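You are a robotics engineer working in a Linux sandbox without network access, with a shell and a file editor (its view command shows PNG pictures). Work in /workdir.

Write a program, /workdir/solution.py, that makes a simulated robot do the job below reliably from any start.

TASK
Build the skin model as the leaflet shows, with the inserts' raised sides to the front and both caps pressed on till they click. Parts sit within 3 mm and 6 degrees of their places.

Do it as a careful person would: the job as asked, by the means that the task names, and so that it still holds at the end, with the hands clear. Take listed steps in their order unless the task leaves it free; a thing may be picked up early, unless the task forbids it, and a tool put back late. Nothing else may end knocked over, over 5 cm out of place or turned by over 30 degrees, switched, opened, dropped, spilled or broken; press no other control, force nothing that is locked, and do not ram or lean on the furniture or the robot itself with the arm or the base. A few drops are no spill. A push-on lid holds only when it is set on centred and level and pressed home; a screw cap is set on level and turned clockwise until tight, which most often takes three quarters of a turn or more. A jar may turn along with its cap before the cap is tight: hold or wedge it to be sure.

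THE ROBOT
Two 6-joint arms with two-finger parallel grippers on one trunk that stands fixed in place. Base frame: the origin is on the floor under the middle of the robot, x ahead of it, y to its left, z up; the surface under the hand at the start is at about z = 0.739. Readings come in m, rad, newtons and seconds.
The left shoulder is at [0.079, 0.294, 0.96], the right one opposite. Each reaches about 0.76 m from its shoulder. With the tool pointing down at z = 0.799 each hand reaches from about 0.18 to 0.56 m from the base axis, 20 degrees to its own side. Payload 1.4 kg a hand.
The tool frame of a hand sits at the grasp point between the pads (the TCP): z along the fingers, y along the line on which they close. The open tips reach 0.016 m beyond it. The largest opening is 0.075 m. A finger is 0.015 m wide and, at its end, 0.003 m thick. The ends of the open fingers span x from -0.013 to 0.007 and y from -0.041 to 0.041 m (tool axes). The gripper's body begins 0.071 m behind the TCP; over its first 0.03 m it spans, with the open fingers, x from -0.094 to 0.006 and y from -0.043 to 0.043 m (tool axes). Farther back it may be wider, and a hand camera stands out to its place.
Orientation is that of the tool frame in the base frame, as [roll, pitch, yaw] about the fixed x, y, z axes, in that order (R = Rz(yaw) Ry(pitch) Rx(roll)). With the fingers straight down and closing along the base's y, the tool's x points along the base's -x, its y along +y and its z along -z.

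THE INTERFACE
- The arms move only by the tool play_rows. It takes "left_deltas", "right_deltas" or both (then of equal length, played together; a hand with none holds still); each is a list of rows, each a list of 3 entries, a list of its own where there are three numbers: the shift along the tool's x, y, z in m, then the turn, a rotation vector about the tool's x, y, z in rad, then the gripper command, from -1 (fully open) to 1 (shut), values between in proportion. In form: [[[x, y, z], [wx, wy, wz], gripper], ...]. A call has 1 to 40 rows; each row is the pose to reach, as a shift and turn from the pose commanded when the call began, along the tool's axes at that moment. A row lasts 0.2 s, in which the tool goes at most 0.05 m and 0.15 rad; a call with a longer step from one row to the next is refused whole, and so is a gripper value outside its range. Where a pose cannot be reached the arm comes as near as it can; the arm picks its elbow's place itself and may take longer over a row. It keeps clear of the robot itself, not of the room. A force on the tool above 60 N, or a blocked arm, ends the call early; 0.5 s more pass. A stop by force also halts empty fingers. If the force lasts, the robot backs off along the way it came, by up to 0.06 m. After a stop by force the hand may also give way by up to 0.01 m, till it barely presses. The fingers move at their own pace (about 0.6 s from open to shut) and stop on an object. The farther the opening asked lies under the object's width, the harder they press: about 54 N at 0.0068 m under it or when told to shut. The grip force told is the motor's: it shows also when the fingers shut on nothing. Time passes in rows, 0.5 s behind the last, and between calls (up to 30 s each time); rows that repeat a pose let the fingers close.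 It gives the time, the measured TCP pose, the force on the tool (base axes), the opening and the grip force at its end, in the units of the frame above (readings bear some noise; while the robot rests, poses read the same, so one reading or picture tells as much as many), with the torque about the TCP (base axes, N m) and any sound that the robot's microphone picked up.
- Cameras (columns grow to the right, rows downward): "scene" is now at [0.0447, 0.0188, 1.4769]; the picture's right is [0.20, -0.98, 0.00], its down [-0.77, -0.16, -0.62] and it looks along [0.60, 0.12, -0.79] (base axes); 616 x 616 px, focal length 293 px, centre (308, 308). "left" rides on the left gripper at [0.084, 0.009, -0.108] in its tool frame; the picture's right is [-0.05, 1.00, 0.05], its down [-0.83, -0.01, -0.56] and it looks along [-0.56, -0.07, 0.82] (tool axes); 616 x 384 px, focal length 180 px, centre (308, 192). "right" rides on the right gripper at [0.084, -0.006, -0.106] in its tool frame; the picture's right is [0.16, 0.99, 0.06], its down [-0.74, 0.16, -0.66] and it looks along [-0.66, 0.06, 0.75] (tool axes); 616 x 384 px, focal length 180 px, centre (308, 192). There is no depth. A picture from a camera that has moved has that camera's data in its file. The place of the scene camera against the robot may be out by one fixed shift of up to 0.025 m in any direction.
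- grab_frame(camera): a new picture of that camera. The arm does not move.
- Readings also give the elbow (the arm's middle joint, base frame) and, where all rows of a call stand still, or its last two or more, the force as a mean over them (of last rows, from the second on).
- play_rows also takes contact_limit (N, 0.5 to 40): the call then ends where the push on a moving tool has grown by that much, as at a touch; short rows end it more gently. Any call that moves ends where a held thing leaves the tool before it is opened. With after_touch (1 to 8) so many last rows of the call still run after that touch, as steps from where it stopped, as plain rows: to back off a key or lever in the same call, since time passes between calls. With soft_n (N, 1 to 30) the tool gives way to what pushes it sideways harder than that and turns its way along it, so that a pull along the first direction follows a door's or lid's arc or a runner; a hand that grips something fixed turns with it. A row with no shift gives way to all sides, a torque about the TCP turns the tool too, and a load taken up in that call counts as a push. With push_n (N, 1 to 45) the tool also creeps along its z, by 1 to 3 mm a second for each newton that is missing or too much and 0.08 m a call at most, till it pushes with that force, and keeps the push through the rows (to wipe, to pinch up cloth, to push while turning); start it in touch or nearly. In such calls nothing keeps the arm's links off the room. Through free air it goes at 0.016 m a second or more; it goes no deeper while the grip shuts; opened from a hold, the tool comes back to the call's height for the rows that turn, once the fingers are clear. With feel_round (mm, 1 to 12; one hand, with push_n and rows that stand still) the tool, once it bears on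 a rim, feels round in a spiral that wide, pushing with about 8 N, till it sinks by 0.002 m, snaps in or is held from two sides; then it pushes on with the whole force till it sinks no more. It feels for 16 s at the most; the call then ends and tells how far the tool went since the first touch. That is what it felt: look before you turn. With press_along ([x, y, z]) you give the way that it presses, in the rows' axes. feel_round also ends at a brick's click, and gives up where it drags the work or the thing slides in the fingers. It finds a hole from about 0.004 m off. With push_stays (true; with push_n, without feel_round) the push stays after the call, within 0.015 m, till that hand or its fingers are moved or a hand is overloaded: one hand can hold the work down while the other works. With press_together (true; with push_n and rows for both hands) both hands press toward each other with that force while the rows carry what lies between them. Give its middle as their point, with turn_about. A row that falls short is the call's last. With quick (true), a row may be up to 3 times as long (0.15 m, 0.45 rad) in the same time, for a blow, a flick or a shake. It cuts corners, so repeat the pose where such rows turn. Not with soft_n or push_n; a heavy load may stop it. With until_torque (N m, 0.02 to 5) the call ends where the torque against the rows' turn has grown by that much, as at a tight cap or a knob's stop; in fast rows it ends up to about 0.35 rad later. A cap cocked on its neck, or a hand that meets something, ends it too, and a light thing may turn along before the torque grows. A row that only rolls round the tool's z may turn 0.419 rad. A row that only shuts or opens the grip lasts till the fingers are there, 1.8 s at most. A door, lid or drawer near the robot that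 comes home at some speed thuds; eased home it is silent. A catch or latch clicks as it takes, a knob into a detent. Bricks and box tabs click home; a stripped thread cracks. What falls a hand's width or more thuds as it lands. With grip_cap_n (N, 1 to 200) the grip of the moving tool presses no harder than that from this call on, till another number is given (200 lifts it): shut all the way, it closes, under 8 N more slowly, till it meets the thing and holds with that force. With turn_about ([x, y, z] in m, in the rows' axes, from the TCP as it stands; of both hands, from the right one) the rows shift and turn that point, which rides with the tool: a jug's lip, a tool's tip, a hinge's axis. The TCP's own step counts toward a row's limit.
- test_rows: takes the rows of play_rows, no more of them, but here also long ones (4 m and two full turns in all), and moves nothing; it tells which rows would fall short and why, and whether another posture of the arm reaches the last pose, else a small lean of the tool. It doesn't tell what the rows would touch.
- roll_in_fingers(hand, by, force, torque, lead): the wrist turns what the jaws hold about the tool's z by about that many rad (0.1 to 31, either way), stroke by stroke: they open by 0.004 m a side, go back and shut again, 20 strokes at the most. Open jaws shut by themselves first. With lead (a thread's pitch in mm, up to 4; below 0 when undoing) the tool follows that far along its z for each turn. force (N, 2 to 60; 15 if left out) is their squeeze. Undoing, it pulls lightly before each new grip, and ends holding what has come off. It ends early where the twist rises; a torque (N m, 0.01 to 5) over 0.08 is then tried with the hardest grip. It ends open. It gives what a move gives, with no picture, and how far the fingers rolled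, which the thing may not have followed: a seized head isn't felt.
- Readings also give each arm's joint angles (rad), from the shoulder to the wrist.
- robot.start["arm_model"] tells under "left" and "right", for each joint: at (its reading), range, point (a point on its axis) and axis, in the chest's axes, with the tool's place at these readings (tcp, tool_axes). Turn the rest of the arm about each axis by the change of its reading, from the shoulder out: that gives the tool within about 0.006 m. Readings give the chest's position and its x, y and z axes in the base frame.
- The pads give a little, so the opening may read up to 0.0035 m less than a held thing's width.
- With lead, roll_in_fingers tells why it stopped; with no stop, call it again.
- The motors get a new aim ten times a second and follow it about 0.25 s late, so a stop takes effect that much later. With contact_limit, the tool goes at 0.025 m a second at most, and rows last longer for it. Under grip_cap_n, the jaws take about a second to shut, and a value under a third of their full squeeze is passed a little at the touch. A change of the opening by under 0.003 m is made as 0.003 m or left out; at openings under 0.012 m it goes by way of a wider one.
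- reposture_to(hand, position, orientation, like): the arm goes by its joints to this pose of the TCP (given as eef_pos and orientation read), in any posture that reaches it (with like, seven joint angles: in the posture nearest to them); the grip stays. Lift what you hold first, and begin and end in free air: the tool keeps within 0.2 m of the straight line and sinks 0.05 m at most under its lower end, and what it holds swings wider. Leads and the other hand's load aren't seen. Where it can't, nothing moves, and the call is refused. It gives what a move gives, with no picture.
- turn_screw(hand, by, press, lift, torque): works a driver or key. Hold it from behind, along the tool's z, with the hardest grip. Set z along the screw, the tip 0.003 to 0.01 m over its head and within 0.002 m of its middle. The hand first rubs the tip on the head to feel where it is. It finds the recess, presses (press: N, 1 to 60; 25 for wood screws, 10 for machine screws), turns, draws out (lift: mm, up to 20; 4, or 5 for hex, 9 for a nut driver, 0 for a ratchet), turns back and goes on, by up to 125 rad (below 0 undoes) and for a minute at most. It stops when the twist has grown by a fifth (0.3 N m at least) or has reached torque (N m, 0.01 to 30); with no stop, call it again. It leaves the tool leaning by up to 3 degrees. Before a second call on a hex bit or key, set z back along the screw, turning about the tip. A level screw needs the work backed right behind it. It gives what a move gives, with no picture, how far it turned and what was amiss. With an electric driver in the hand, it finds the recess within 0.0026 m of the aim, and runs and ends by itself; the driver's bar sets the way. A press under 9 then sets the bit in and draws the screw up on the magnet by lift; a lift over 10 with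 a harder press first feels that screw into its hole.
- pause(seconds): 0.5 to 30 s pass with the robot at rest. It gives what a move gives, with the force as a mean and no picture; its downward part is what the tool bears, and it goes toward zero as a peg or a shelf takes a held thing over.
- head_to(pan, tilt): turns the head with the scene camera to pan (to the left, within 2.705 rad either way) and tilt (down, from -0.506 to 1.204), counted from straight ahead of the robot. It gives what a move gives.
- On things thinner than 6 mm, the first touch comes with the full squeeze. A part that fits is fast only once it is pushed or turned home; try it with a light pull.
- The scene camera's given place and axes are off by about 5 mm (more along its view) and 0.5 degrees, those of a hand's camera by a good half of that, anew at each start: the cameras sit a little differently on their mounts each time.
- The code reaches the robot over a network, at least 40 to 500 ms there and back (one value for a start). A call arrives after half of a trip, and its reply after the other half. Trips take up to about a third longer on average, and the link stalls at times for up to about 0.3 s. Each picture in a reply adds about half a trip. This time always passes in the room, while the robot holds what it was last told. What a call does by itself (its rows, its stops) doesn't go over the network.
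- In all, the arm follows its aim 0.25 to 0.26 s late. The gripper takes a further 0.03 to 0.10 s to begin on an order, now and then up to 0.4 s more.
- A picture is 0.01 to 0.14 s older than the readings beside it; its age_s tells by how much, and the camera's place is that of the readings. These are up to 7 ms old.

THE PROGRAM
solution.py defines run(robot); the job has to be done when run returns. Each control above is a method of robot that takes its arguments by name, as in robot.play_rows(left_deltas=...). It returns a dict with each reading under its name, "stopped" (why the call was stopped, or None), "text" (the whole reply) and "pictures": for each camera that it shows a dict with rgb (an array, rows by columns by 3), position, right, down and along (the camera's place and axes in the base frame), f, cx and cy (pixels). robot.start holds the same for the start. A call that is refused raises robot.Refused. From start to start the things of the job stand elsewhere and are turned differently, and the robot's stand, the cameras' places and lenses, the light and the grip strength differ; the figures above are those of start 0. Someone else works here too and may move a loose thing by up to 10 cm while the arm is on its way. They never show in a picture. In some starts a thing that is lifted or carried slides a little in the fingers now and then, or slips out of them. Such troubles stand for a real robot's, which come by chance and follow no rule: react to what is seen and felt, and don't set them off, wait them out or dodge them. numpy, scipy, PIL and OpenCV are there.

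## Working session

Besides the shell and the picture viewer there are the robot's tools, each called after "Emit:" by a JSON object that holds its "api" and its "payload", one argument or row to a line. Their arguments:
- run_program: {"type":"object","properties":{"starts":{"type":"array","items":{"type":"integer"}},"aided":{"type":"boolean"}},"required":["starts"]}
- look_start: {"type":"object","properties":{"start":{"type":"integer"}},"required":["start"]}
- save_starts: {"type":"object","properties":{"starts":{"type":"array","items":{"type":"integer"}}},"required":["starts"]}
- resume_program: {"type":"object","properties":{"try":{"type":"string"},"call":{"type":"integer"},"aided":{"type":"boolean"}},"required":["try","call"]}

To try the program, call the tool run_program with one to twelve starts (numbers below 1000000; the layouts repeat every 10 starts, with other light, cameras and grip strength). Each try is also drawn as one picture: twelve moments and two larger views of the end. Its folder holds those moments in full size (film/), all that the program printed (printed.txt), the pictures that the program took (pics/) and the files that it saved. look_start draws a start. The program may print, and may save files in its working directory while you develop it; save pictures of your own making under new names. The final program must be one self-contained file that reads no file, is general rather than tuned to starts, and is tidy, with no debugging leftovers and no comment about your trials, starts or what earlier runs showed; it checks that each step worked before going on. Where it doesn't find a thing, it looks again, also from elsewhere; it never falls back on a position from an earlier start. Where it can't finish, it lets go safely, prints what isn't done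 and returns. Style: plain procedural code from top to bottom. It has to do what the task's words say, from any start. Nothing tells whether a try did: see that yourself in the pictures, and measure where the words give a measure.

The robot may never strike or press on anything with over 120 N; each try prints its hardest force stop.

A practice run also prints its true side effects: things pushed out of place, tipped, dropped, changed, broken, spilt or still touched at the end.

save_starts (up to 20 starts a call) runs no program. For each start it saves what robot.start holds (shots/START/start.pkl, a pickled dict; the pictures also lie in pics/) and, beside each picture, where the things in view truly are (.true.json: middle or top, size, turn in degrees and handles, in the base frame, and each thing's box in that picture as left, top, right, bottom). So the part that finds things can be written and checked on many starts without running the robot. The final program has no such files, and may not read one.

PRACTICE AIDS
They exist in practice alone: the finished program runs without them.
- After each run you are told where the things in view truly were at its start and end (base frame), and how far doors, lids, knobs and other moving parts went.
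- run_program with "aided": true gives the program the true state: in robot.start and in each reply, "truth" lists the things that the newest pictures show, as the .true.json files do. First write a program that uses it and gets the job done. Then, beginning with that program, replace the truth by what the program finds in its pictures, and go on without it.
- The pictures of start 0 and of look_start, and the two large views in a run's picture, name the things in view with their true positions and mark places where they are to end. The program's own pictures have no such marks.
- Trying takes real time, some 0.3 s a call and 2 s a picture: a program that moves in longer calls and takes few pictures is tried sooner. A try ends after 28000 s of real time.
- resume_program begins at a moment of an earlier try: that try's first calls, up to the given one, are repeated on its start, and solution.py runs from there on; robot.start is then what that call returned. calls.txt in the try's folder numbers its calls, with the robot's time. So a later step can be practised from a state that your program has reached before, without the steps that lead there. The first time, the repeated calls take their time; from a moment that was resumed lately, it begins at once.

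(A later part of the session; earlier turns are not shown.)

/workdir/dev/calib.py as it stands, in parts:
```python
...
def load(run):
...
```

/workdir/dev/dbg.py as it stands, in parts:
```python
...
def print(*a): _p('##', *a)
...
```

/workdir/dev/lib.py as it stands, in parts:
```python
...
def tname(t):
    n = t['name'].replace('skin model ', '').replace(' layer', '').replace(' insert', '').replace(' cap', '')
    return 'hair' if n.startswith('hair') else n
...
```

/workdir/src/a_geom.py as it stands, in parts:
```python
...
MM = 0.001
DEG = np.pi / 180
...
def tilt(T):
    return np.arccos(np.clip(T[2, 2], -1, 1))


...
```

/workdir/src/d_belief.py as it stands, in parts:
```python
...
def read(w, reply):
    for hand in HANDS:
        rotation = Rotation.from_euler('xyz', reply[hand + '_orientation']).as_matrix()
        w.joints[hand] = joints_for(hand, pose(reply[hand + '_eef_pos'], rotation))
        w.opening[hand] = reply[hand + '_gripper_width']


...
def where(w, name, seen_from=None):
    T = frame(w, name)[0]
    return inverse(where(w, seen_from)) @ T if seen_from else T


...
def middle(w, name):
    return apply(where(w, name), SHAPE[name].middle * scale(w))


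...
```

Emit:
{"api": "run_program", "payload": {
  "starts": [80,81,82,83,84,85,86,87,88,89],
  "aided": true
}}

```text
start 80: the program ran to its end; ended at 1020 s after 461 calls; force stops 0; side effects: none; picture: runs/027_start80/film.png
truly, at the start (base frame, m): skin model stand middle [0.517, 0.113, 0.803], turned -83.0 degrees; muscle layer middle [0.471, 0.369, 0.752], turned -90.0 degrees; fat layer middle [0.555, 0.368, 0.757], turned -92.0 degrees; dermis layer middle [0.64, 0.367, 0.763], turned -90.0 degrees; epidermis layer middle [0.625, -0.178, 0.75], turned -91.0 degrees; hair follicle insert middle [0.54, -0.104, 0.782], turned -86.0 degrees; oil gland insert middle [0.461, -0.254, 0.761], turned -93.0 degrees; sweat gland insert middle [0.461, -0.154, 0.761], turned -93.0 degrees; hair follicle insert middle [0.541, -0.253, 0.782], turned -91.0 degrees; nerve ending insert middle [0.461, -0.205, 0.761], turned -92.0 degrees; mole cap middle [0.54, -0.154, 0.751], turned -90.0 degrees; pimple cap middle [0.541, -0.204, 0.751], turned -90.0 degrees; blue plug middle [0.42, -0.415, 0.745], turned 82.0 degrees; blue plug middle [0.421, -0.389, 0.745], turned 83.0 degrees; yellow plug middle [0.445, -0.432, 0.745], turned -71.0 degrees; yellow plug middle [0.447, -0.373, 0.745], turned 84.0 degrees
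truly, at the end (base frame, m): skin model stand middle [0.343, 0.02, 0.803], turned -90.0 degrees; muscle layer middle [0.343, 0.019, 0.767], turned -90.0 degrees; fat layer middle [0.343, 0.02, 0.79], turned -90.0 degrees; dermis layer middle [0.343, 0.02, 0.825], turned -90.0 degrees; epidermis layer middle [0.343, 0.02, 0.852], turned -90.0 degrees; hair follicle insert middle [0.327, -0.009, 0.848], turned -90.0 degrees; oil gland insert middle [0.327, 0.049, 0.827], turned -90.0 degrees; sweat gland insert middle [0.328, 0.02, 0.827], turned -90.0 degrees; hair follicle insert middle [0.328, 0.078, 0.848], turned -90.0 degrees; nerve ending insert middle [0.328, -0.038, 0.827], turned -90.0 degrees; mole cap middle [0.355, 0.063, 0.867], turned -55.0 degrees; pimple cap middle [0.355, -0.024, 0.867], turned -59.0 degrees; blue plug middle [0.42, -0.415, 0.745], turned 82.0 degrees; blue plug middle [0.421, -0.389, 0.745], turned 83.0 degrees; yellow plug middle [0.445, -0.432, 0.745], turned -71.0 degrees; red plug middle [0.469, -0.448, 0.745], turned -79.0 degrees
MB 370 cpu 51 looks 141 ['60 muscle slipped out of the fingers.', '82 muscle slipped out of the fingers.', '101 fat slipped out of the fingers.', '191 nerve ending slipped out of the fing', '196 nerve ending lies where the fingers ', '198 nerve ending lies where the fingers ', '402 mole slipped out of the fingers.', '461 ## The skin model is built.']

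start 81: the program ran to its end; ended at 3861 s after 1607 calls; force stops 0; side effects: none; picture: runs/027_start81/film.png
truly, at the start (base frame, m): skin model stand middle [0.557, 0.004, 0.81], turned -101.0 degrees; muscle layer middle [0.49, 0.319, 0.759], turned -86.0 degrees; fat layer middle [0.573, 0.323, 0.765], turned -88.0 degrees; dermis layer middle [0.656, 0.327, 0.771], turned -87.0 degrees; epidermis layer middle [0.633, -0.25, 0.757], turned -92.0 degrees; hair follicle insert middle [0.55, -0.17, 0.79], turned -87.0 degrees; oil gland insert middle [0.471, -0.328, 0.769], turned -94.0 degrees; sweat gland insert middle [0.472, -0.222, 0.769], turned -93.0 degrees; hair follicle insert middle [0.549, -0.329, 0.79], turned -91.0 degrees; nerve ending insert middle [0.471, -0.276, 0.769], turned -92.0 degrees; mole cap middle [0.55, -0.222, 0.758], turned -90.0 degrees; pimple cap middle [0.549, -0.276, 0.758], turned -90.0 degrees; blue plug middle [0.428, -0.502, 0.753], turned 82.0 degrees; blue plug middle [0.429, -0.476, 0.753], turned 84.0 degrees; yellow plug middle [0.453, -0.519, 0.753], turned -71.0 degrees; yellow plug middle [0.455, -0.461, 0.753], turned 84.0 degrees
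truly, at the end (base frame, m): skin model stand middle [0.342, 0.018, 0.81], turned -91.0 degrees; muscle layer middle [0.343, 0.018, 0.774], turned -91.0 degrees; fat layer middle [0.343, 0.018, 0.797], turned -91.0 degrees; dermis layer middle [0.356, 0.295, 0.772], turned -92.0 degrees; epidermis layer middle [0.633, -0.25, 0.757], turned -92.0 degrees; hair follicle insert middle [0.55, -0.17, 0.79], turned -87.0 degrees; oil gland insert middle [0.471, -0.328, 0.769], turned -94.0 degrees; sweat gland insert middle [0.472, -0.222, 0.769], turned -93.0 degrees; hair follicle insert middle [0.549, -0.329, 0.79], turned -91.0 degrees; nerve ending insert middle [0.471, -0.276, 0.769], turned -92.0 degrees; mole cap middle [0.55, -0.222, 0.758], turned -90.0 degrees; pimple cap middle [0.549, -0.276, 0.758], turned -90.0 degrees; blue plug middle [0.428, -0.502, 0.753], turned 82.0 degrees; blue plug middle [0.429, -0.476, 0.753], turned 84.0 degrees; yellow plug middle [0.453, -0.519, 0.753], turned -71.0 degrees; yellow plug middle [0.455, -0.461, 0.753], turned 84.0 degrees
truly, parts that move: ring light dimmer dial turns from 0 (shut) to 180 (open) degrees: 180 at the start, 180 to 180 on the way, 180 at the end
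MB 381 cpu 253 looks 363 ['849 dermis could not be taken.', '995 dermis could not be taken.', '1139 dermis could not be taken.', '1283 dermis could not be taken.', '1427 dermis could not be taken.', '1458 dermis slipped out of the fingers.', '1604 dermis could not be taken.', '1607 ## Not fitted: dermis, nerve ending']

start 82: the program ran to its end; ended at 687 s after 316 calls; force stops 0; side effects: none; picture: runs/027_start82/film.png
truly, at the start (base frame, m): skin model stand middle [0.472, 0.072, 0.798], turned -103.0 degrees; muscle layer middle [0.465, 0.352, 0.748], turned -82.0 degrees; fat layer middle [0.548, 0.361, 0.753], turned -84.0 degrees; dermis layer middle [0.631, 0.371, 0.759], turned -83.0 degrees; epidermis layer middle [0.592, -0.225, 0.746], turned -97.0 degrees; hair follicle insert middle [0.516, -0.142, 0.778], turned -92.0 degrees; oil gland insert middle [0.423, -0.283, 0.757], turned -99.0 degrees; sweat gland insert middle [0.433, -0.183, 0.757], turned -99.0 degrees; hair follicle insert middle [0.501, -0.291, 0.778], turned -97.0 degrees; nerve ending insert middle [0.428, -0.233, 0.757], turned -98.0 degrees; mole cap middle [0.511, -0.191, 0.747], turned -96.0 degrees; pimple cap middle [0.506, -0.241, 0.747], turned -96.0 degrees; blue plug middle [0.392, -0.446, 0.742], turned 82.0 degrees; blue plug middle [0.393, -0.42, 0.742], turned 83.0 degrees; yellow plug middle [0.416, -0.464, 0.742], turned -73.0 degrees; yellow plug middle [0.419, -0.406, 0.742], turned 84.0 degrees
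truly, at the end (base frame, m): skin model stand middle [0.349, 0.046, 0.798], turned -91.0 degrees; muscle layer middle [0.349, 0.047, 0.763], turned -91.0 degrees; fat layer middle [0.35, 0.047, 0.785], turned -91.0 degrees; dermis layer middle [0.349, 0.047, 0.82], turned -91.0 degrees; epidermis layer middle [0.592, -0.225, 0.746], turned -97.0 degrees; hair follicle insert middle [0.334, 0.104, 0.842], turned -91.0 degrees; oil gland insert middle [0.334, 0.075, 0.821], turned -92.0 degrees; sweat gland insert middle [0.334, 0.048, 0.821], turned -91.0 degrees; hair follicle insert middle [0.521, -0.266, 0.751], turned -119.0 degrees; nerve ending insert middle [0.333, -0.01, 0.821], turned -92.0 degrees; mole cap middle [0.511, -0.191, 0.747], turned -96.0 degrees; blue plug middle [0.392, -0.446, 0.742], turned 82.0 degrees; blue plug middle [0.393, -0.42, 0.742], turned 83.0 degrees; yellow plug middle [0.416, -0.464, 0.742], turned -73.0 degrees; red plug middle [0.44, -0.481, 0.742], turned -87.0 degrees; yellow plug middle [0.419, -0.406, 0.742], turned 84.0 degrees
MB 360 cpu 64 looks 113 ['270 right hair was not found.', '298 right hair lies where the fingers ca', '304 right hair lies where the fingers ca', '306 right hair lies where the fingers ca', '308 right hair lies where the fingers ca', '310 right hair lies where the fingers ca', '314 right hair lies where the fingers ca', '316 ## Not fitted: right hair, epidermis']

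start 83: the program ran to its end; ended at 4455 s after 1611 calls; force stops 0; side effects: none; picture: runs/027_start83/film.png
truly, at the start (base frame, m): skin model stand middle [0.486, 0.006, 0.805], turned -101.0 degrees; muscle layer middle [0.5, 0.316, 0.753], turned -81.0 degrees; fat layer middle [0.582, 0.328, 0.759], turned -83.0 degrees; dermis layer middle [0.663, 0.34, 0.765], turned -81.0 degrees; epidermis layer middle [0.617, -0.264, 0.751], turned -94.0 degrees; hair follicle insert middle [0.537, -0.187, 0.784], turned -89.0 degrees; oil gland insert middle [0.455, -0.334, 0.762], turned -95.0 degrees; sweat gland insert middle [0.458, -0.233, 0.762], turned -95.0 degrees; hair follicle insert middle [0.532, -0.336, 0.784], turned -93.0 degrees; nerve ending insert middle [0.456, -0.284, 0.762], turned -94.0 degrees; mole cap middle [0.536, -0.236, 0.752], turned -92.0 degrees; pimple cap middle [0.534, -0.287, 0.752], turned -92.0 degrees; blue plug middle [0.405, -0.489, 0.747], turned 80.0 degrees; blue plug middle [0.406, -0.463, 0.747], turned 81.0 degrees; yellow plug middle [0.429, -0.507, 0.747], turned -72.0 degrees; yellow plug middle [0.432, -0.449, 0.747], turned 82.0 degrees
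truly, at the end (base frame, m): skin model stand middle [0.336, 0.015, 0.805], turned -90.0 degrees; muscle layer middle [0.336, 0.015, 0.769], turned -90.0 degrees; fat layer middle [0.336, 0.016, 0.792], turned -90.0 degrees; dermis layer middle [0.404, 0.235, 0.766], turned -89.0 degrees; epidermis layer middle [0.617, -0.264, 0.751], turned -94.0 degrees; hair follicle insert middle [0.537, -0.187, 0.784], turned -89.0 degrees; oil gland insert middle [0.455, -0.334, 0.762], turned -95.0 degrees; sweat gland insert middle [0.458, -0.233, 0.762], turned -95.0 degrees; hair follicle insert middle [0.532, -0.336, 0.784], turned -93.0 degrees; nerve ending insert middle [0.456, -0.284, 0.762], turned -94.0 degrees; mole cap middle [0.536, -0.236, 0.752], turned -92.0 degrees; pimple cap middle [0.534, -0.287, 0.752], turned -92.0 degrees; blue plug middle [0.405, -0.489, 0.747], turned 80.0 degrees; blue plug middle [0.406, -0.463, 0.747], turned 81.0 degrees; yellow plug middle [0.429, -0.507, 0.747], turned -72.0 degrees; yellow plug middle [0.432, -0.449, 0.747], turned 82.0 degrees
truly, parts that move: ring light dimmer dial turns from 0 (shut) to 180 (open) degrees: 0 at the start, 0 to 0 on the way, 0 at the end
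MB 373 cpu 303 looks 362 ['856 dermis slipped out of the fingers.', '1004 dermis could not be taken.', '1108 dermis slipped out of the fingers.', '1253 dermis could not be taken.', '1339 dermis slipped out of the fingers.', '1486 dermis could not be taken.', '1609 dermis slipped out of the fingers.', '1611 ## Not fitted: dermis, nerve ending']

start 84: the program ran to its end; ended at 1017 s after 342 calls; force stops 0; side effects: none; picture: runs/027_start84/film.png
truly, at the start (base frame, m): skin model stand middle [0.414, 0.107, 0.811], turned -65.0 degrees; muscle layer middle [0.388, 0.42, 0.759], turned -93.0 degrees; fat layer middle [0.471, 0.414, 0.765], turned -95.0 degrees; dermis layer middle [0.554, 0.409, 0.771], turned -93.0 degrees; epidermis layer middle [0.604, -0.148, 0.757], turned -78.0 degrees; hair follicle insert middle [0.506, -0.093, 0.79], turned -73.0 degrees; oil gland insert middle [0.465, -0.26, 0.769], turned -80.0 degrees; sweat gland insert middle [0.441, -0.161, 0.769], turned -80.0 degrees; hair follicle insert middle [0.541, -0.242, 0.79], turned -78.0 degrees; nerve ending insert middle [0.453, -0.211, 0.769], turned -79.0 degrees; mole cap middle [0.517, -0.143, 0.758], turned -77.0 degrees; pimple cap middle [0.529, -0.193, 0.758], turned -77.0 degrees; blue plug middle [0.446, -0.425, 0.753], turned 88.0 degrees; blue plug middle [0.443, -0.399, 0.753], turned 57.0 degrees; yellow plug middle [0.473, -0.438, 0.753], turned -55.0 degrees; yellow plug middle [0.466, -0.38, 0.753], turned 90.0 degrees
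truly, at the end (base frame, m): skin model stand middle [0.326, 0.071, 0.811], turned -91.0 degrees; muscle layer middle [0.326, 0.071, 0.775], turned -91.0 degrees; fat layer middle [0.327, 0.071, 0.798], turned -91.0 degrees; dermis layer middle [0.326, 0.071, 0.833], turned -90.0 degrees; epidermis layer middle [0.604, -0.148, 0.757], turned -78.0 degrees; hair follicle insert middle [0.311, 0.129, 0.856], turned -89.0 degrees; oil gland insert middle [0.31, 0.1, 0.835], turned -90.0 degrees; sweat gland insert middle [0.253, -0.072, 0.753], turned 125.0 degrees; hair follicle insert middle [0.311, 0.041, 0.856], turned -92.0 degrees; nerve ending insert middle [0.31, 0.012, 0.835], turned -92.0 degrees; mole cap middle [0.517, -0.143, 0.758], turned -77.0 degrees; pimple cap middle [0.529, -0.193, 0.758], turned -77.0 degrees; blue plug middle [0.446, -0.425, 0.753], turned 88.0 degrees; blue plug middle [0.443, -0.399, 0.753], turned 57.0 degrees; yellow plug middle [0.473, -0.438, 0.753], turned -55.0 degrees; layer tray middle [0.471, 0.414, 0.752], turned -94.0 degrees
MB 363 cpu 42 looks 104 ['224 left arm did not get where it was se', '311 left arm did not get where it was se', '317 left arm did not get where it was se', '323 left arm did not get where it was se', '329 left arm did not get where it was se', '335 left arm did not get where it was se', '341 left arm did not get where it was se', '342 ## Not fitted: sweat gland, epidermi']

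start 85: the program ran to its end; ended at 1119 s after 472 calls; force stops 0; side effects: none; picture: runs/027_start85/film.png
truly, at the start (base frame, m): skin model stand middle [0.482, 0.072, 0.813], turned -114.0 degrees; muscle layer middle [0.494, 0.387, 0.761], turned -99.0 degrees; fat layer middle [0.572, 0.372, 0.767], turned -101.0 degrees; dermis layer middle [0.651, 0.358, 0.773], turned -100.0 degrees; epidermis layer middle [0.581, -0.212, 0.759], turned -100.0 degrees; hair follicle insert middle [0.514, -0.122, 0.793], turned -95.0 degrees; oil gland insert middle [0.415, -0.266, 0.771], turned -102.0 degrees; sweat gland insert middle [0.432, -0.162, 0.771], turned -102.0 degrees; hair follicle insert middle [0.49, -0.278, 0.793], turned -100.0 degrees; nerve ending insert middle [0.423, -0.215, 0.771], turned -101.0 degrees; mole cap middle [0.506, -0.174, 0.76], turned -99.0 degrees; pimple cap middle [0.498, -0.226, 0.76], turned -99.0 degrees; blue plug middle [0.365, -0.426, 0.755], turned 77.0 degrees; blue plug middle [0.369, -0.4, 0.755], turned 79.0 degrees; yellow plug middle [0.389, -0.445, 0.755], turned -73.0 degrees; red plug middle [0.412, -0.464, 0.755], turned -88.0 degrees
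truly, at the end (base frame, m): skin model stand middle [0.319, 0.027, 0.813], turned -89.0 degrees; muscle layer middle [0.319, 0.027, 0.777], turned -89.0 degrees; fat layer middle [0.32, 0.027, 0.8], turned -90.0 degrees; dermis layer middle [0.319, 0.027, 0.836], turned -89.0 degrees; epidermis layer middle [0.32, 0.026, 0.863], turned -89.0 degrees; hair follicle insert middle [0.304, -0.002, 0.859], turned -89.0 degrees; oil gland insert middle [0.302, 0.057, 0.837], turned -89.0 degrees; sweat gland insert middle [0.303, 0.027, 0.837], turned -89.0 degrees; hair follicle insert middle [0.303, 0.086, 0.859], turned -90.0 degrees; nerve ending insert middle [0.303, -0.032, 0.837], turned -89.0 degrees; mole cap middle [0.331, 0.071, 0.878], turned -59.0 degrees; pimple cap middle [0.332, -0.017, 0.878], turned -62.0 degrees; blue plug middle [0.365, -0.426, 0.755], turned 77.0 degrees; yellow plug middle [0.389, -0.445, 0.755], turned -73.0 degrees; blue plug middle [0.369, -0.4, 0.755], turned 79.0 degrees; red plug middle [0.412, -0.464, 0.755], turned -88.0 degrees
MB 368 cpu 51 looks 140 ['23 stand slipped out.', '61 muscle slipped out of the fingers.', '259 left hair slipped out of the fingers', '338 epidermis slipped out of the fingers', '380 mole slipped out of the fingers.', '472 ## The skin model is built.']

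start 86: the program ran to its end; ended at 1041 s after 486 calls; force stops 0; side effects: none; picture: runs/027_start86/film.png
truly, at the start (base frame, m): skin model stand middle [0.468, 0.135, 0.803], turned -82.0 degrees; muscle layer middle [0.425, 0.409, 0.754], turned -80.0 degrees; fat layer middle [0.506, 0.422, 0.759], turned -82.0 degrees; dermis layer middle [0.587, 0.436, 0.765], turned -80.0 degrees; epidermis layer middle [0.619, -0.151, 0.752], turned -88.0 degrees; hair follicle insert middle [0.531, -0.077, 0.783], turned -83.0 degrees; oil gland insert middle [0.464, -0.24, 0.763], turned -90.0 degrees; sweat gland insert middle [0.457, -0.134, 0.763], turned -89.0 degrees; hair follicle insert middle [0.542, -0.235, 0.783], turned -87.0 degrees; nerve ending insert middle [0.461, -0.188, 0.763], turned -88.0 degrees; mole cap middle [0.535, -0.129, 0.753], turned -86.0 degrees; pimple cap middle [0.538, -0.183, 0.753], turned -86.0 degrees; blue plug middle [0.457, -0.401, 0.748], turned 89.0 degrees; blue plug middle [0.454, -0.375, 0.748], turned 91.0 degrees; yellow plug middle [0.483, -0.415, 0.748], turned -65.0 degrees; yellow plug middle [0.478, -0.357, 0.748], turned 92.0 degrees
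truly, at the end (base frame, m): skin model stand middle [0.33, 0.017, 0.803], turned -91.0 degrees; muscle layer middle [0.33, 0.017, 0.768], turned -91.0 degrees; fat layer middle [0.33, 0.018, 0.791], turned -91.0 degrees; dermis layer middle [0.329, 0.018, 0.824], turned -92.0 degrees; epidermis layer middle [0.329, 0.017, 0.85], turned -91.0 degrees; hair follicle insert middle [0.313, -0.01, 0.846], turned -91.0 degrees; oil gland insert middle [0.315, 0.046, 0.826], turned -92.0 degrees; sweat gland insert middle [0.314, 0.019, 0.826], turned -91.0 degrees; hair follicle insert middle [0.316, 0.074, 0.846], turned -92.0 degrees; nerve ending insert middle [0.313, -0.038, 0.826], turned -92.0 degrees; mole cap middle [0.342, 0.059, 0.865], turned -31.0 degrees; pimple cap middle [0.34, -0.025, 0.865], turned -28.0 degrees; blue plug middle [0.457, -0.401, 0.748], turned 89.0 degrees; blue plug middle [0.454, -0.375, 0.748], turned 91.0 degrees; layer tray middle [0.506, 0.422, 0.747], turned -81.0 degrees; yellow plug middle [0.483, -0.415, 0.748], turned -65.0 degrees
MB 379 cpu 53 looks 148 ['22 stand slipped out.', '41 left arm did not get where it was sen', '84 muscle slipped out of the fingers.', '298 left hair slipped out of the fingers', '387 epidermis slipped out of the fingers', '457 pimple slipped out of the fingers.', '486 ## The skin model is built.']

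start 87: the program ran to its end; ended at 1635 s after 461 calls; force stops 0; side effects: skin tray a was pushed out of place; picture: runs/027_start87/film.png
truly, at the start (base frame, m): skin model stand middle [0.478, 0.12, 0.799], turned -117.0 degrees; muscle layer middle [0.437, 0.399, 0.747], turned -93.0 degrees; fat layer middle [0.518, 0.393, 0.753], turned -95.0 degrees; dermis layer middle [0.599, 0.388, 0.759], turned -93.0 degrees; epidermis layer middle [0.577, -0.178, 0.745], turned -93.0 degrees; hair follicle insert middle [0.498, -0.1, 0.778], turned -88.0 degrees; oil gland insert middle [0.417, -0.249, 0.757], turned -95.0 degrees; sweat gland insert middle [0.42, -0.148, 0.757], turned -95.0 degrees; hair follicle insert middle [0.494, -0.251, 0.778], turned -93.0 degrees; nerve ending insert middle [0.419, -0.199, 0.757], turned -94.0 degrees; mole cap middle [0.497, -0.15, 0.746], turned -92.0 degrees; pimple cap middle [0.495, -0.201, 0.746], turned -92.0 degrees; blue plug middle [0.375, -0.406, 0.741], turned -77.0 degrees; blue plug middle [0.376, -0.38, 0.741], turned -82.0 degrees; yellow plug middle [0.4, -0.423, 0.741], turned -69.0 degrees; red plug middle [0.425, -0.44, 0.741], turned -86.0 degrees
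truly, at the end (base frame, m): skin model stand middle [0.346, 0.082, 0.799], turned -90.0 degrees; muscle layer middle [0.345, 0.082, 0.775], turned -89.0 degrees; fat layer middle [0.491, 0.305, 0.772], turned -80.0 degrees; dermis layer middle [0.533, 0.302, 0.768], turned -81.0 degrees; epidermis layer middle [0.577, -0.178, 0.745], turned -93.0 degrees; hair follicle insert middle [0.498, -0.1, 0.778], turned -88.0 degrees; oil gland insert middle [0.417, -0.249, 0.757], turned -95.0 degrees; sweat gland insert middle [0.42, -0.148, 0.757], turned -95.0 degrees; hair follicle insert middle [0.494, -0.251, 0.778], turned -93.0 degrees; nerve ending insert middle [0.419, -0.199, 0.757], turned -94.0 degrees; mole cap middle [0.497, -0.15, 0.746], turned -92.0 degrees; pimple cap middle [0.495, -0.201, 0.746], turned -92.0 degrees; blue plug middle [0.375, -0.406, 0.741], turned -77.0 degrees; yellow plug middle [0.4, -0.423, 0.741], turned -69.0 degrees; blue plug middle [0.376, -0.38, 0.741], turned -82.0 degrees; red plug middle [0.425, -0.44, 0.741], turned -86.0 degrees
MB 378 cpu 105 looks 187 ['146 stand was not found.', '194 stand was not found.', '207 muscle is not where it was.', '280 stand was not found.', '345 fingers missed the muscle.', '352 stand is not where it was.', '411 muscle slipped out of the fingers.', '461 ## Not fitted: muscle, fat, dermis, ']

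start 88: the program ran to its end; ended at 2366 s after 746 calls; force stops 0; side effects: none; picture: runs/027_start88/film.png
truly, at the start (base frame, m): skin model stand middle [0.514, 0.04, 0.799], turned -88.0 degrees; muscle layer middle [0.512, 0.312, 0.749], turned -93.0 degrees; fat layer middle [0.593, 0.307, 0.755], turned -95.0 degrees; dermis layer middle [0.675, 0.301, 0.76], turned -93.0 degrees; epidermis layer middle [0.666, -0.272, 0.747], turned -94.0 degrees; hair follicle insert middle [0.588, -0.193, 0.779], turned -89.0 degrees; oil gland insert middle [0.504, -0.338, 0.758], turned -96.0 degrees; sweat gland insert middle [0.509, -0.239, 0.758], turned -96.0 degrees; hair follicle insert middle [0.581, -0.342, 0.779], turned -94.0 degrees; nerve ending insert middle [0.506, -0.289, 0.758], turned -95.0 degrees; mole cap middle [0.586, -0.243, 0.748], turned -93.0 degrees; pimple cap middle [0.583, -0.293, 0.748], turned -93.0 degrees; blue plug middle [0.469, -0.515, 0.743], turned 81.0 degrees; blue plug middle [0.469, -0.489, 0.743], turned 82.0 degrees; yellow plug middle [0.494, -0.531, 0.743], turned -65.0 degrees; yellow plug middle [0.495, -0.473, 0.743], turned 83.0 degrees
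truly, at the end (base frame, m): skin model stand middle [0.337, 0.022, 0.799], turned -90.0 degrees; muscle layer middle [0.338, 0.022, 0.764], turned -91.0 degrees; fat layer middle [0.338, 0.022, 0.786], turned -90.0 degrees; dermis layer middle [0.337, 0.023, 0.82], turned -90.0 degrees; epidermis layer middle [0.666, -0.272, 0.747], turned -94.0 degrees; hair follicle insert middle [0.392, -0.108, 0.743], turned 153.0 degrees; oil gland insert middle [0.322, 0.05, 0.822], turned -90.0 degrees; sweat gland insert middle [0.322, 0.022, 0.822], turned -90.0 degrees; hair follicle insert middle [0.323, -0.005, 0.842], turned -91.0 degrees; nerve ending insert middle [0.323, -0.034, 0.822], turned -91.0 degrees; mole cap middle [0.586, -0.243, 0.748], turned -93.0 degrees; pimple cap middle [0.583, -0.293, 0.748], turned -93.0 degrees; blue plug middle [0.469, -0.515, 0.743], turned 81.0 degrees; blue plug middle [0.469, -0.489, 0.743], turned 82.0 degrees; yellow plug middle [0.494, -0.531, 0.743], turned -65.0 degrees; yellow plug middle [0.495, -0.473, 0.743], turned 83.0 degrees
truly, parts that move: ring light dimmer dial turns from 0 (shut) to 180 (open) degrees: 180 at the start, 180 to 180 on the way, 180 at the end
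MB 370 cpu 312 looks 320 ['553 left hair was not found.', '585 left hair was not found.', '623 left hair was not found.', '657 left hair was not found.', '687 left hair was not found.', '717 left hair was not found.', '745 left hair was not found.', '746 ## Not fitted: left hair, epidermis,']

start 89: the program ran to its end; ended at 5782 s after 2648 calls; force stops 0; side effects: skin tray a was pushed out of place; picture: runs/027_start89/film.png
truly, at the start (base frame, m): skin model stand middle [0.479, 0.059, 0.793], turned -62.0 degrees; muscle layer middle [0.483, 0.336, 0.743], turned -84.0 degrees; fat layer middle [0.565, 0.343, 0.749], turned -86.0 degrees; dermis layer middle [0.647, 0.35, 0.755], turned -85.0 degrees; epidermis layer middle [0.642, -0.181, 0.742], turned -85.0 degrees; hair follicle insert middle [0.552, -0.113, 0.773], turned -80.0 degrees; oil gland insert middle [0.492, -0.275, 0.752], turned -87.0 degrees; sweat gland insert middle [0.481, -0.173, 0.752], turned -87.0 degrees; hair follicle insert middle [0.569, -0.266, 0.773], turned -85.0 degrees; nerve ending insert middle [0.487, -0.224, 0.752], turned -86.0 degrees; mole cap middle [0.558, -0.164, 0.742], turned -84.0 degrees; pimple cap middle [0.563, -0.216, 0.742], turned -84.0 degrees; insert tray middle [0.561, -0.19, 0.737], turned -84.0 degrees; yellow plug middle [0.5, -0.393, 0.737], turned 88.0 degrees; blue plug middle [0.476, -0.411, 0.737], turned 87.0 degrees; red plug middle [0.524, -0.375, 0.737], turned -71.0 degrees
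truly, at the end (base frame, m): skin model stand middle [0.35, 0.016, 0.793], turned -91.0 degrees; muscle layer middle [0.351, 0.016, 0.758], turned -91.0 degrees; fat layer middle [0.35, 0.017, 0.78], turned -92.0 degrees; dermis layer middle [0.349, 0.016, 0.814], turned -91.0 degrees; epidermis layer middle [0.642, -0.181, 0.742], turned -85.0 degrees; hair follicle insert middle [0.334, -0.012, 0.836], turned -91.0 degrees; oil gland insert middle [0.475, -0.276, 0.752], turned -98.0 degrees; sweat gland insert middle [0.335, 0.016, 0.816], turned -91.0 degrees; hair follicle insert middle [0.336, 0.072, 0.836], turned -91.0 degrees; nerve ending insert middle [0.334, -0.04, 0.816], turned -91.0 degrees; mole cap middle [0.558, -0.164, 0.742], turned -84.0 degrees; pimple cap middle [0.563, -0.216, 0.742], turned -84.0 degrees; blue plug middle [0.478, -0.437, 0.737], turned 86.0 degrees; blue plug middle [0.476, -0.411, 0.737], turned 87.0 degrees; yellow plug middle [0.504, -0.451, 0.737], turned -61.0 degrees; yellow plug middle [0.5, -0.393, 0.737], turned 88.0 degrees
MB 402 cpu 343 looks 986 ['2146 oil gland could not be lined up.', '2219 oil gland does not go in.', '2303 right hair does not go in.', '2381 right hair does not go in.', '2474 right hair does not go in.', '2539 right hair does not go in.', '2624 right hair does not go in.', '2648 ## Not fitted: oil gland, epidermis']
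```

```bash
cd /workdir; for s in 81 83 87 89; do echo == $s; grep -E "##|====" runs/027_start$s/trace.txt | sed 's/## Trying again: the//' | tr -s ' ' | head -22 | cut -c1-50 | tr '\n' ';'; echo; done; cat dev/st.sh
```

```text
== 81
 7 ==== STEP muscle t 24.5; 18 ==== DROP stand 5 13; 21 stand slipped out.; 55 ==== DROP muscle 6 29; 58 muscle slipped out of the fingers.; 83 ==== STEP fat t 193.2; 106 ==== STEP dermis t 240.2; 123 ==== DROP dermis 9 28; 126 dermis slipped out of the fingers.; 272 dermis could not be taken.; 416 dermis could not be taken.; 561 dermis could not be taken.; 705 dermis could not be taken.; 849 dermis could not be taken.; 849 ==== STEP dermis t 2019.8; 995 dermis could not be taken.;1139 dermis could not be taken.;1283 dermis could not be taken.;1427 dermis could not be taken.;1458 dermis slipped out of the fingers.;1604 dermis could not be taken.;1607 ## Not fitted: dermis, nerve ending, sweat gl;
== 83
 7 ==== STEP muscle t 25.5; 18 ==== DROP stand 4 16; 21 stand slipped out.; 57 ==== DROP muscle 10 28; 60 muscle slipped out of the fingers.; 85 ==== STEP fat t 237.1; 109 ==== STEP dermis t 294.0; 125 ==== DROP dermis 7 30; 128 dermis slipped out of the fingers.; 272 dermis slipped out of the fingers.; 424 dermis could not be taken.; 570 dermis could not be taken.; 716 dermis could not be taken.; 856 dermis slipped out of the fingers.; 856 ==== STEP dermis t 2363.6;1004 dermis could not be taken.;1108 dermis slipped out of the fingers.;1253 dermis could not be taken.;1339 dermis slipped out of the fingers.;1486 dermis could not be taken.;1609 dermis slipped out of the fingers.;1611 ## Not fitted: dermis, nerve ending, sweat gl;
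== 87
 8 ==== STEP muscle t 27.6; 19 ==== DROP stand 6 11; 22 stand slipped out.; 67 stand was not found.; 107 stand was not found.; 146 stand was not found.; 194 stand was not found.; 207 muscle is not where it was.; 207 ==== STEP muscle t 799.9; 280 stand was not found.; 345 fingers missed the muscle.; 352 stand is not where it was.; 408 ==== DROP muscle 6 33; 411 muscle slipped out of the fingers.; 461 ## Not fitted: muscle, fat, dermis, nerve end;
== 89
 8 ==== STEP muscle t 31.4; 18 ==== DROP stand 3 13; 21 stand slipped out.; 56 ==== DROP muscle 7 30; 59 muscle slipped out of the fingers.; 104 ==== STEP fat t 273.4; 137 ==== STEP dermis t 361.8; 154 dermis is not where it was.; 160 dermis lies where the fingers cannot take it.; 162 dermis lies where the fingers cannot take it.; 178 fingers missed the dermis.; 211 ==== STEP nerve ending t 595.7; 274 nerve ending does not go in.; 314 nerve ending could not be lined up.; 358 nerve ending could not be lined up.; 388 ==== STEP sweat gland t 960.1; 467 sweat gland does not go in.; 533 sweat gland does not go in.; 614 ==== STEP oil gland t 1441.4; 704 oil gland does not go in.; 766 oil gland does not go in.; 831 oil gland does not go in.;
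# st.sh run from to : compact trace between calls
awk -v a=$2 -v b=$3 '$1>=a && $1<=b' $1/trace.txt | grep -v "^ *[0-9]* *\(offset\|bring\|fetch\|watch\|enter\)" | sed 's/ \(derm\|fat\|musc\|epid\|stan\)+([^)]*)//g; s/\[[0-9. -]*\] err \[[0-9. -]*\] [0-9.]* //; s/  */ /g' | cut -c1-140
```

```bash
cd /workdir && sh dev/st.sh runs/027_start81 126 170 | grep -v "down\|move" | cut -c1-120; echo; sh dev/st.sh runs/027_start83 128 170 | grep "find" | cut -c1-120;  echo; sh dev/st.sh runs/027_start87 19 48 | grep -v "down\|move" | cut -c1-120
```

```text
 126 ## Trying again: the dermis slipped out of the fingers.
 126 locate dermis
 128 grip l 75 75.0
 129 look l
 129 find dermis False ([0.383, 0.213, 0.772], -96.0, 90)
 129 find dermis True [378. 215. 770.] -96 90 ([0.383, 0.213, 0.772], -96.0, 90)
 131 look l
 131 find dermis True [378. 216. 769.] -96 90 ([0.383, 0.213, 0.772], -96.0, 90)
 131 plan_rearrangement dermis
 131 pick dermis left
 133 grip l 62 62.1
 134 look l
 136 grip l 0 39.6
 137 put left dermis
 139 look l
 142 let_go left
 143 grip l 64 63.3
 144 locate dermis
 146 grip l 75 75.0
 147 look l
 147 find dermis True [348. 299. 770.] -90 90 ([0.356, 0.296, 0.772], -91.0, 90)
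 149 look l
 149 find dermis True [349. 300. 770.] -90 90 ([0.356, 0.296, 0.772], -91.0, 90)
 149 plan_rearrangement dermis
 149 pick dermis left
 151 grip l 62 62.1
 152 look l
 154 grip l 0 39.6
 155 put left dermis
 157 look l
 160 let_go left
 161 grip l 64 62.8
 162 locate dermis
 164 grip l 75 74.5
 165 look l
 165 find dermis True [346. 299. 769.] -90 90 ([0.353, 0.295, 0.772], -91.0, 90)
 167 look l
 167 find dermis True [346. 299. 770.] -90 90 ([0.353, 0.295, 0.772], -91.0, 90)
 167 plan_rearrangement dermis
 167 pick dermis left
 169 grip l 62 61.4
 170 look l

 131 find dermis True [538. 273. 767.] 64 90 ([0.539, 0.259, 0.774], -119.0, 88)
 133 find dermis True [536. 273. 773.] 63 91 ([0.539, 0.259, 0.774], -119.0, 88)
 135 find dermis True [535. 273. 773.] -117 88 ([0.539, 0.259, 0.774], -119.0, 88)
 137 find dermis True [535. 275. 772.] -117 89 ([0.539, 0.259, 0.774], -119.0, 88)
 153 find dermis True [349. 303. 767.] -90 90 ([0.354, 0.294, 0.766], -91.0, 90)
 155 find dermis True [349. 303. 766.] -90 90 ([0.354, 0.294, 0.766], -91.0, 90)

 19 ==== DROP stand 6 11
 22 ## Trying again: the stand slipped out.
 22 locate stand
 24 grip l 75 43.8
 25 look l
 25 find stand True [452. 135. 744.] -110 0 ([0.457, 0.134, 0.799], -109.0, 0)
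 27 look l
 27 find stand False ([0.464, 0.14, 0.843], -93.0, 3)
 27 find stand False ([0.464, 0.14, 0.843], -93.0, 3)
 27 seek
 27 park left
 28 park right
 29 look s
 29 find stand True [699. -40. 744.] -97 0 ([0.253, 0.501, 0.976], -94.0, 8)
 31 look r stan-(0.37 0.43 5.5 x4 n263)
 31 find stand False ([0.253, 0.501, 0.975], -94.0, 7)
 31 find stand False ([0.253, 0.501, 0.975], -94.0, 7)
 31 seek
 31 park left
 31 park right
 33 look s
 33 find stand True [698. -39. 744.] -95 0 ([0.253, 0.501, 0.975], -94.0, 7)
 35 look r stan-(0.34 0.55 5.5 x4 n254)
 35 find stand False ([0.253, 0.501, 0.975], -94.0, 7)
 35 find stand False ([0.253, 0.501, 0.975], -94.0, 7)
 35 seek
 35 park left
 35 park right
 37 look s
 37 find stand True [316. 562. 744.] -93 0 ([0.253, 0.501, 0.975], -94.0, 7)
 39 look l stan-(0.12 0.80 1.8 x4 n287)
 39 find stand False ([0.325, 0.558, 0.866], -96.0, 2)
 39 find stand False ([0.325, 0.558, 0.866], -96.0, 2)
 39 seek
 39 park left
 40 park right
 41 look s
 41 find stand True [696. -77. 745.] -93 0 ([0.254, 0.504, 0.974], -94.0, 7)
 43 look r stan-(0.22 0.45 4.8 x4 n293)
 43 find stand False ([0.255, 0.504, 0.974], -94.0, 7)
 43 find stand False ([0.255, 0.504, 0.974], -94.0, 7)
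 43 seek
 43 park left
 43 park right
 45 look s
 45 find stand True [317. 562. 745.] -94 0 ([0.255, 0.504, 0.974], -94.0, 7)
 47 look l stan-(0.14 0.74 1.9 x4 n421)
 47 find stand False ([0.319, 0.576, 0.809], -20.0, 1)
 47 find stand False ([0.319, 0.576, 0.809], -20.0, 1)
 47 seek
 47 park left
 48 park right
```

```bash
cd /workdir && cat > tmp/q.py <<'EOF'
exec(open('/workdir/dev/lib.py').read())
d = pickle.load(open('runs/027_start81/log.pkl', 'rb'))
for n, cam, b, a, truth in d['looks']:
    if n in (134, 139, 147, 157):
        b = SimpleNamespace(**pickle.loads(b)); print(n, b.parent['dermis'], (middle(b, 'dermis') / MM).round(), round(tilt(where(b, 'dermis')) / DEG), 'tool z', where(b, 'left')[:3, 2].round(2), 'tool y', where(b, 'left')[:3, 1].round(2), [(t['centre'], t['yaw'], t['tilt']) for t in truth if tname(t) == 'dermis'])
EOF
./py tmp/q.py; sh dev/st.sh runs/027_start89 137 232 | grep -v "grip" | cut -c1-150
```

```text
134 table [378. 216. 769.] 90 tool z [-0.05 -0.5  -0.87] tool y [-1.   0.1 -0. ] [([0.383, 0.213, 0.772], -96.0, 90)]
139 left [315. 299. 785.] 42 tool z [ 0.64 -0.49 -0.58] tool y [-0.67  0.01 -0.74] [([0.324, 0.296, 0.787], -90.0, 41)]
147 table [320. 300. 776.] 40 tool z [-0.01  0.   -1.  ] tool y [-0.  1.  0.] [([0.356, 0.296, 0.772], -91.0, 90)]
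157 left [316. 301. 784.] 41 tool z [ 0.65 -0.5  -0.58] tool y [-0.66  0.01 -0.75] [([0.325, 0.297, 0.786], -90.0, 41)]
 137 look l
 137 on_seat True [(0.97, 0.99, 2.0), (0.96, 0.99, 3.2), (0.97, 0.99, 5.7)]
 137 ==== STEP dermis t 361.8
 137 locate dermis
 138 down l F [-0. -0. 1.] 
 140 look l derm-(0.14 0.00 0.6 x4 n771)
 140 find dermis False ([0.401, 0.011, 0.781], -91.0, 5)
 140 find dermis False ([0.401, 0.011, 0.781], -91.0, 5)
 140 seek
 140 park left
 141 down l F [0. 0. 1.] 
 141 park right
 142 down r F [ 0. -1. 1.] 
 143 look s
 143 find dermis True [408. 14. 760.] 90 90 ([0.401, 0.011, 0.781], -91.0, 5)
 144 down r F [ 0. -1. 1.] 
 146 look r
 146 find dermis True [393. 17. 783.] -90 5 ([0.401, 0.011, 0.781], -91.0, 5)
 147 down r F [-3. -2. 0.] 
 148 look r musc-(1.00 0.00 1.2 x3 n55)
 148 find dermis True [418. 35. 755.] 91 90 ([0.401, 0.011, 0.781], -91.0, 5)
 148 park right
 149 down r F [ 0. -1. 1.] 
 150 down l F [-1. -0. 1.] 
 151 look l stan-(0.32 0.42 2.4 x4 n288)
 151 find dermis True [411. 27. 761.] 92 96 ([0.401, 0.011, 0.781], -91.0, 5)
 151 plan_rearrangement dermis
 151 pick dermis left
 152 down l F [ 6. -5. 8.] 
 154 look l derm-(0.54 1.00 4.5 x4 n227)
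 154 ## Trying again: the dermis is not where it was.
 154 locate dermis
 155 down l F [-1. -0. 2.] 
 157 look l
 157 find dermis True [401. 19. 780.] -89 6 ([0.409, 0.012, 0.778], -91.0, 6)
 157 park left
 158 down l F [-0. -1. 1.] 
 159 down r F [-1. 0. 2.] 
 160 look r
 160 find dermis True [400. 19. 781.] -89 7 ([0.409, 0.012, 0.778], -91.0, 6)
 160 plan_rearrangement dermis
 160 ## Trying again: the dermis lies where the fingers cannot take it.
 160 locate dermis
 161 down r F [ 0. -0. 2.] 
 162 look r
 162 find dermis True [401. 20. 780.] -89 6 ([0.409, 0.012, 0.778], -91.0, 6)
 162 plan_rearrangement dermis
 162 ## Trying again: the dermis lies where the fingers cannot take it.
 162 locate dermis
 162 park right
 163 down r F [ 1. -1. 1.] 
 164 down l F [-3. 2. -0.] 
 165 look l
 165 find dermis False ([0.409, 0.012, 0.778], -91.0, 6)
 165 find dermis True [422. 26. 750.] 85 92 ([0.409, 0.012, 0.778], -91.0, 6)
 166 down l F [-0. -0. 0.] 
 167 look l stan-(0.34 0.61 2.5 x4 n271)
 167 find dermis True [419. 26. 757.] 94 95 ([0.409, 0.012, 0.778], -91.0, 6)
 167 plan_rearrangement dermis
 167 pick dermis left
 168 down l F [-1. 1. 1.] 
 170 look l musc-(0.60 0.38 1.5 x3 n177)
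 171 down l F [ 0. -0. 1.] 
 173 look l
 174 down l F [1. 0. 5.] 
 175 down l F [-2. 2. 8.] 
 176 down l F [ 3. -2. 11.] 
 178 ## Trying again: the fingers missed the dermis.
 178 locate dermis
 179 down l F [ 2. -2. 5.] 
 180 !! None ["left hand out of reach, approached as far as the arm can: row 1 (row 1: the arm can't take that pose from this posture; short
 181 seek
 181 park left
 182 down l F [0. 1. 1.] 
 182 park right
 183 look s musc-(0.28 0.29 0.3 x3 n40)
 183 find dermis True [422. 14. 761.] -91 0 ([0.419, 0.004, 0.778], -95.0, 6)
 184 down r F [-0. -1. 1.] 
 185 look r musc-(0.87 0.00 1.3 x3 n118) derm-(0.29 0.86 3.3 x4 n657)
 185 find dermis False ([0.419, 0.004, 0.778], -95.0, 6)
 185 find dermis True [419. 13. 777.] -95 103 ([0.419, 0.004, 0.778], -95.0, 6)
 186 down r F [-2. -0. 0.] 
 187 look r stan-(0.31 0.74 2.3 x4 n208)
 187 find dermis True [411. 13. 780.] -93 6 ([0.419, 0.004, 0.778], -95.0, 6)
 188 down r F [2. 0. 1.] 
 189 look r musc-(1.00 0.00 1.8 x3 n219)
 189 find dermis True [411. 13. 780.] -93 6 ([0.419, 0.004, 0.778], -95.0, 6)
 189 pick dermis right
 190 down r F [ 0. -1. 0.] 
 192 look r musc-(0.58 0.39 0.8 x3 n238)
 193 down r F [-0. -1. 2.] 
 195 move r F [ 1. -0. -3.] 
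 195 fit_in right dermis
 196 down l F [-0. -1. 1.] 
 198 down r F [-0. 1. 0.] rel [ 1.7 -1.4 16.7 -0.5 -0.5 -0.2] 
 198 line_up right dermis
 199 look r stan-(0.48 0.53 0.4 x4 n145)
 200 look l stan-(0.56 0.47 2.1 x4 n94)
 201 down r F [-0. -0. 1.] rel [-0.5 -0.5 5.8 -0.1 0.3 0.4] 
 202 down r F [ 0. -0. -0.] rel [ 0.5 0.3 5.8 0.1 -0.2 -0.1] 
 203 look r stan-(0.41 0.52 0.7 x4 n147)
 204 look l stan-(0.57 0.50 2.1 x4 n89)
 205 down r F [0. 0. 1.] rel [ -0. -0.2 -13.2 0.2 0. -0.3] deeper
 206 look r stan-(0.46 0.54 0.6 x4 n145)
 207 look l stan-(0.62 0.53 1.9 x4 n68)
 208 move r F [0. 0. 2.] rel [ -1. 0.2 -59.4 0.2 0. -0.3] 
 208 let_go right
 210 move r F [-0. 0. -2.] 
 211 look r
 211 on_seat True [(0.85, 0.94, 1.6), (0.85, 0.94, 3.1), (0.85, 0.93, 5.7)]
 211 ==== STEP nerve ending t 595.7
 211 locate nerve ending
 212 down r F [ 1. -0. 1.] 
 214 look r
 214 find nerve ending True [ 485. -214. 755.] -84 0 ([0.487, -0.224, 0.752], -86.0, 0)
 214 pick nerve ending right
 215 down r F [0. 0. 1.] 
 217 look r nerv+(0.90 0.59 0.4 x2 n88)
 218 down r F [-0. -0. 1.] 
 220 move r F [ 0. 1. -1.] 
 220 fit_in right nerve ending
 221 down l F [-0. -0. 0.] 
 222 down r F [0. 1. 2.] rel [ 0.6 -1.6 18.1 -0.3 -0.3 -0.1] 
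 222 line_up right nerve ending
 223 look r nerv+(0.90 0.21 0.5 x4 n56)
 224 look l nerv+(0.75 0.75 1.3 x2 n41)
 225 down r F [ 0. -1. 1.] rel [-0.2 0.5 6.1 0.1 -0. 0.4] 
 226 down r F [ 0. -0. 0.] rel [-0.3 0. 5.7 0.1 0.3 -0.2] 
 227 look r nerv+(0.85 0.48 1.3 x4 n66)
 228 look l nerv+(0.73 0.70 0.2 x4 n39)
 229 down r F [1. 1. 7.] rel [-0.4 1. -1.1 0.1 -0.2 -0.2] deeper
 230 down r F [-1. -0. 1.] rel [-0. 0.1 5.9 -0.1 -0. -0.2] 
 231 down r F [-0. -1. 7.] rel [-0.2 0.6 -1.4 0. -0.1 0.1] deeper
 232 down r F [ 0. -0. 2.] rel [-0.1 0.4 5.6 0.1 -0.3 0.3] 
```

```bash
cd /workdir && ./py dev/ev.py runs/027_start89 | tail -1 | cut -c1-900; sh dev/st.sh runs/027_start89 59 137 | grep -v "grip\|line_up" | cut -c1-130 | awk '!/down/ || /F \[[^]]*([5-9]|1[0-9])\./'
```

```text
   24 moved stand [-27. 18. 0.] -2.0; 62 moved muscle [-73. -86. -3.] -1.0; 73l held muscl [ 0.1 -1.8 1.9] [ 1.3 -0.3 0.1]; 73 moved fat [ -63. -259. 91.] -9.0; 73 moved dermis [ -65. -274. 71.] -8.0; 73 moved layer tray [ -88. -257. 96.] -8.0; 77 moved fat [ 44. 7. -54.] 4.0; 77 moved dermis [ 10. 9. -59.] 2.0; 77 moved layer tray [ 15. 6. -33.] 2.0; 81 moved fat [ 4. -3. 2.] 0.0; 81 moved dermis [ 3. -3. 2.] 0.0; 81 moved layer tray [ 4. -3. 3.] 0.0; 85 moved dermis [ 0. -4. 1.] 0.0; 88 moved fat [ 5. 2. -5.] 0.0; 88 moved dermis [ 6. 3. -1.] 0.0; 88 moved layer tray [ 4. 1. -10.] 0.0; 93 moved fat [ 10. 6. -28.] 0.0; 93 moved dermis [ 11. 7. -13.] 0.0; 93 moved layer tray [ 9. 5. -46.] 0.0; 121l held fat [-1.6 -2.3 0.4] [ 0. -0.3 -0.2]; 121 moved dermis [-212. -78. 99.] 0.0; 125 moved dermis [ 0. 2. 22.] 0.0; 132 moved dermis [ -1. 0. -21.] 0.0; 137 moved dermis [ 2. 0. -78.] 0.0; 154
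 59 ## Trying again: the muscle slipped out of the fingers.
 59 locate muscle
 62 look l
 62 find muscle True [398. 257. 745.] -84 0 ([0.41, 0.25, 0.74], -85.0, 0)
 64 look l
 64 find muscle True [398. 258. 745.] -84 0 ([0.41, 0.25, 0.74], -85.0, 0)
 64 pick muscle left
 67 look l
 70 move l F [ 2. 1. -5.] 
 70 fit_in left muscle
 73 look l stan-(0.29 0.22 2.3 x4 n232)
 74 look r
 77 look l
 78 look r
 81 look l
 82 look r
 85 look l stan-(0.35 0.70 3.8 x4 n170)
 86 look r
 88 look l
 89 look r
 90 move l F [-4. 1. 1.] rel [ 1.2 -2.8 -97.7 0.2 0.3 -0.4] 
 90 let_go left
 92 move l F [ 0. -0. -2.] 
 93 look l stan-(0.49 0.54 1.5 x4 n396)
 93 on_seat True [(0.76, 0.98, 2.3), (0.69, 0.97, 4.6), (0.85, 0.87, 6.4)]
 93 push_home muscle
 93 park right
 97 down l F [2. 0. 8.] 
 97 press left
 101 move l F [ 2. -3. -2.] 
 101 locate muscle
 104 look l
 104 on_seat True [(0.84, 1.0, 2.9), (0.84, 1.0, 5.4), (0.84, 1.0, 7.9)]
 104 ==== STEP fat t 273.4
 104 locate fat
 106 look l fat-(0.18 0.00 1.0 x4 n383) derm-(0.19 0.01 0.7 x4 n412)
 106 find fat False ([0.563, 0.093, 0.755], -91.0, 5)
 106 find fat False ([0.563, 0.093, 0.755], -91.0, 5)
 106 seek
 106 park left
 107 park right
 108 look s derm-(0.11 0.00 1.5 x4 n202)
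 108 find fat True [556. 103. 753.] -89 0 ([0.563, 0.093, 0.755], -91.0, 5)
 110 look l derm-(0.09 0.00 0.4 x4 n751)
 110 pick fat left
 113 look l
 114 down l F [ 3. -3. 8.] 
 115 down l F [-6. 2. 10.] 
 116 down l F [-6. 3. 15.] 
 118 move l F [-5. 2. 2.] 
 118 fit_in left fat
 121 look l stan-(0.33 0.34 0.2 x4 n149)
 122 look r
 125 look l stan-(0.29 0.35 4.6 x4 n138)
 126 look r
 129 look l stan-(0.34 0.32 4.4 x4 n151)
 130 look r
 132 look l stan-(0.38 0.47 0.2 x4 n95)
 133 look r
 134 move l F [-1. 0. 1.] rel [ 1.4 -1. -86.5 -0.3 -0.6 -0.1] 
 134 let_go left
 136 move l F [ 2. -2. -1.] 
 137 look l
 137 on_seat True [(0.97, 0.99, 2.0), (0.96, 0.99, 3.2), (0.97, 0.99, 5.7)]
 137 ==== STEP dermis t 361.8
 137 locate dermis
```

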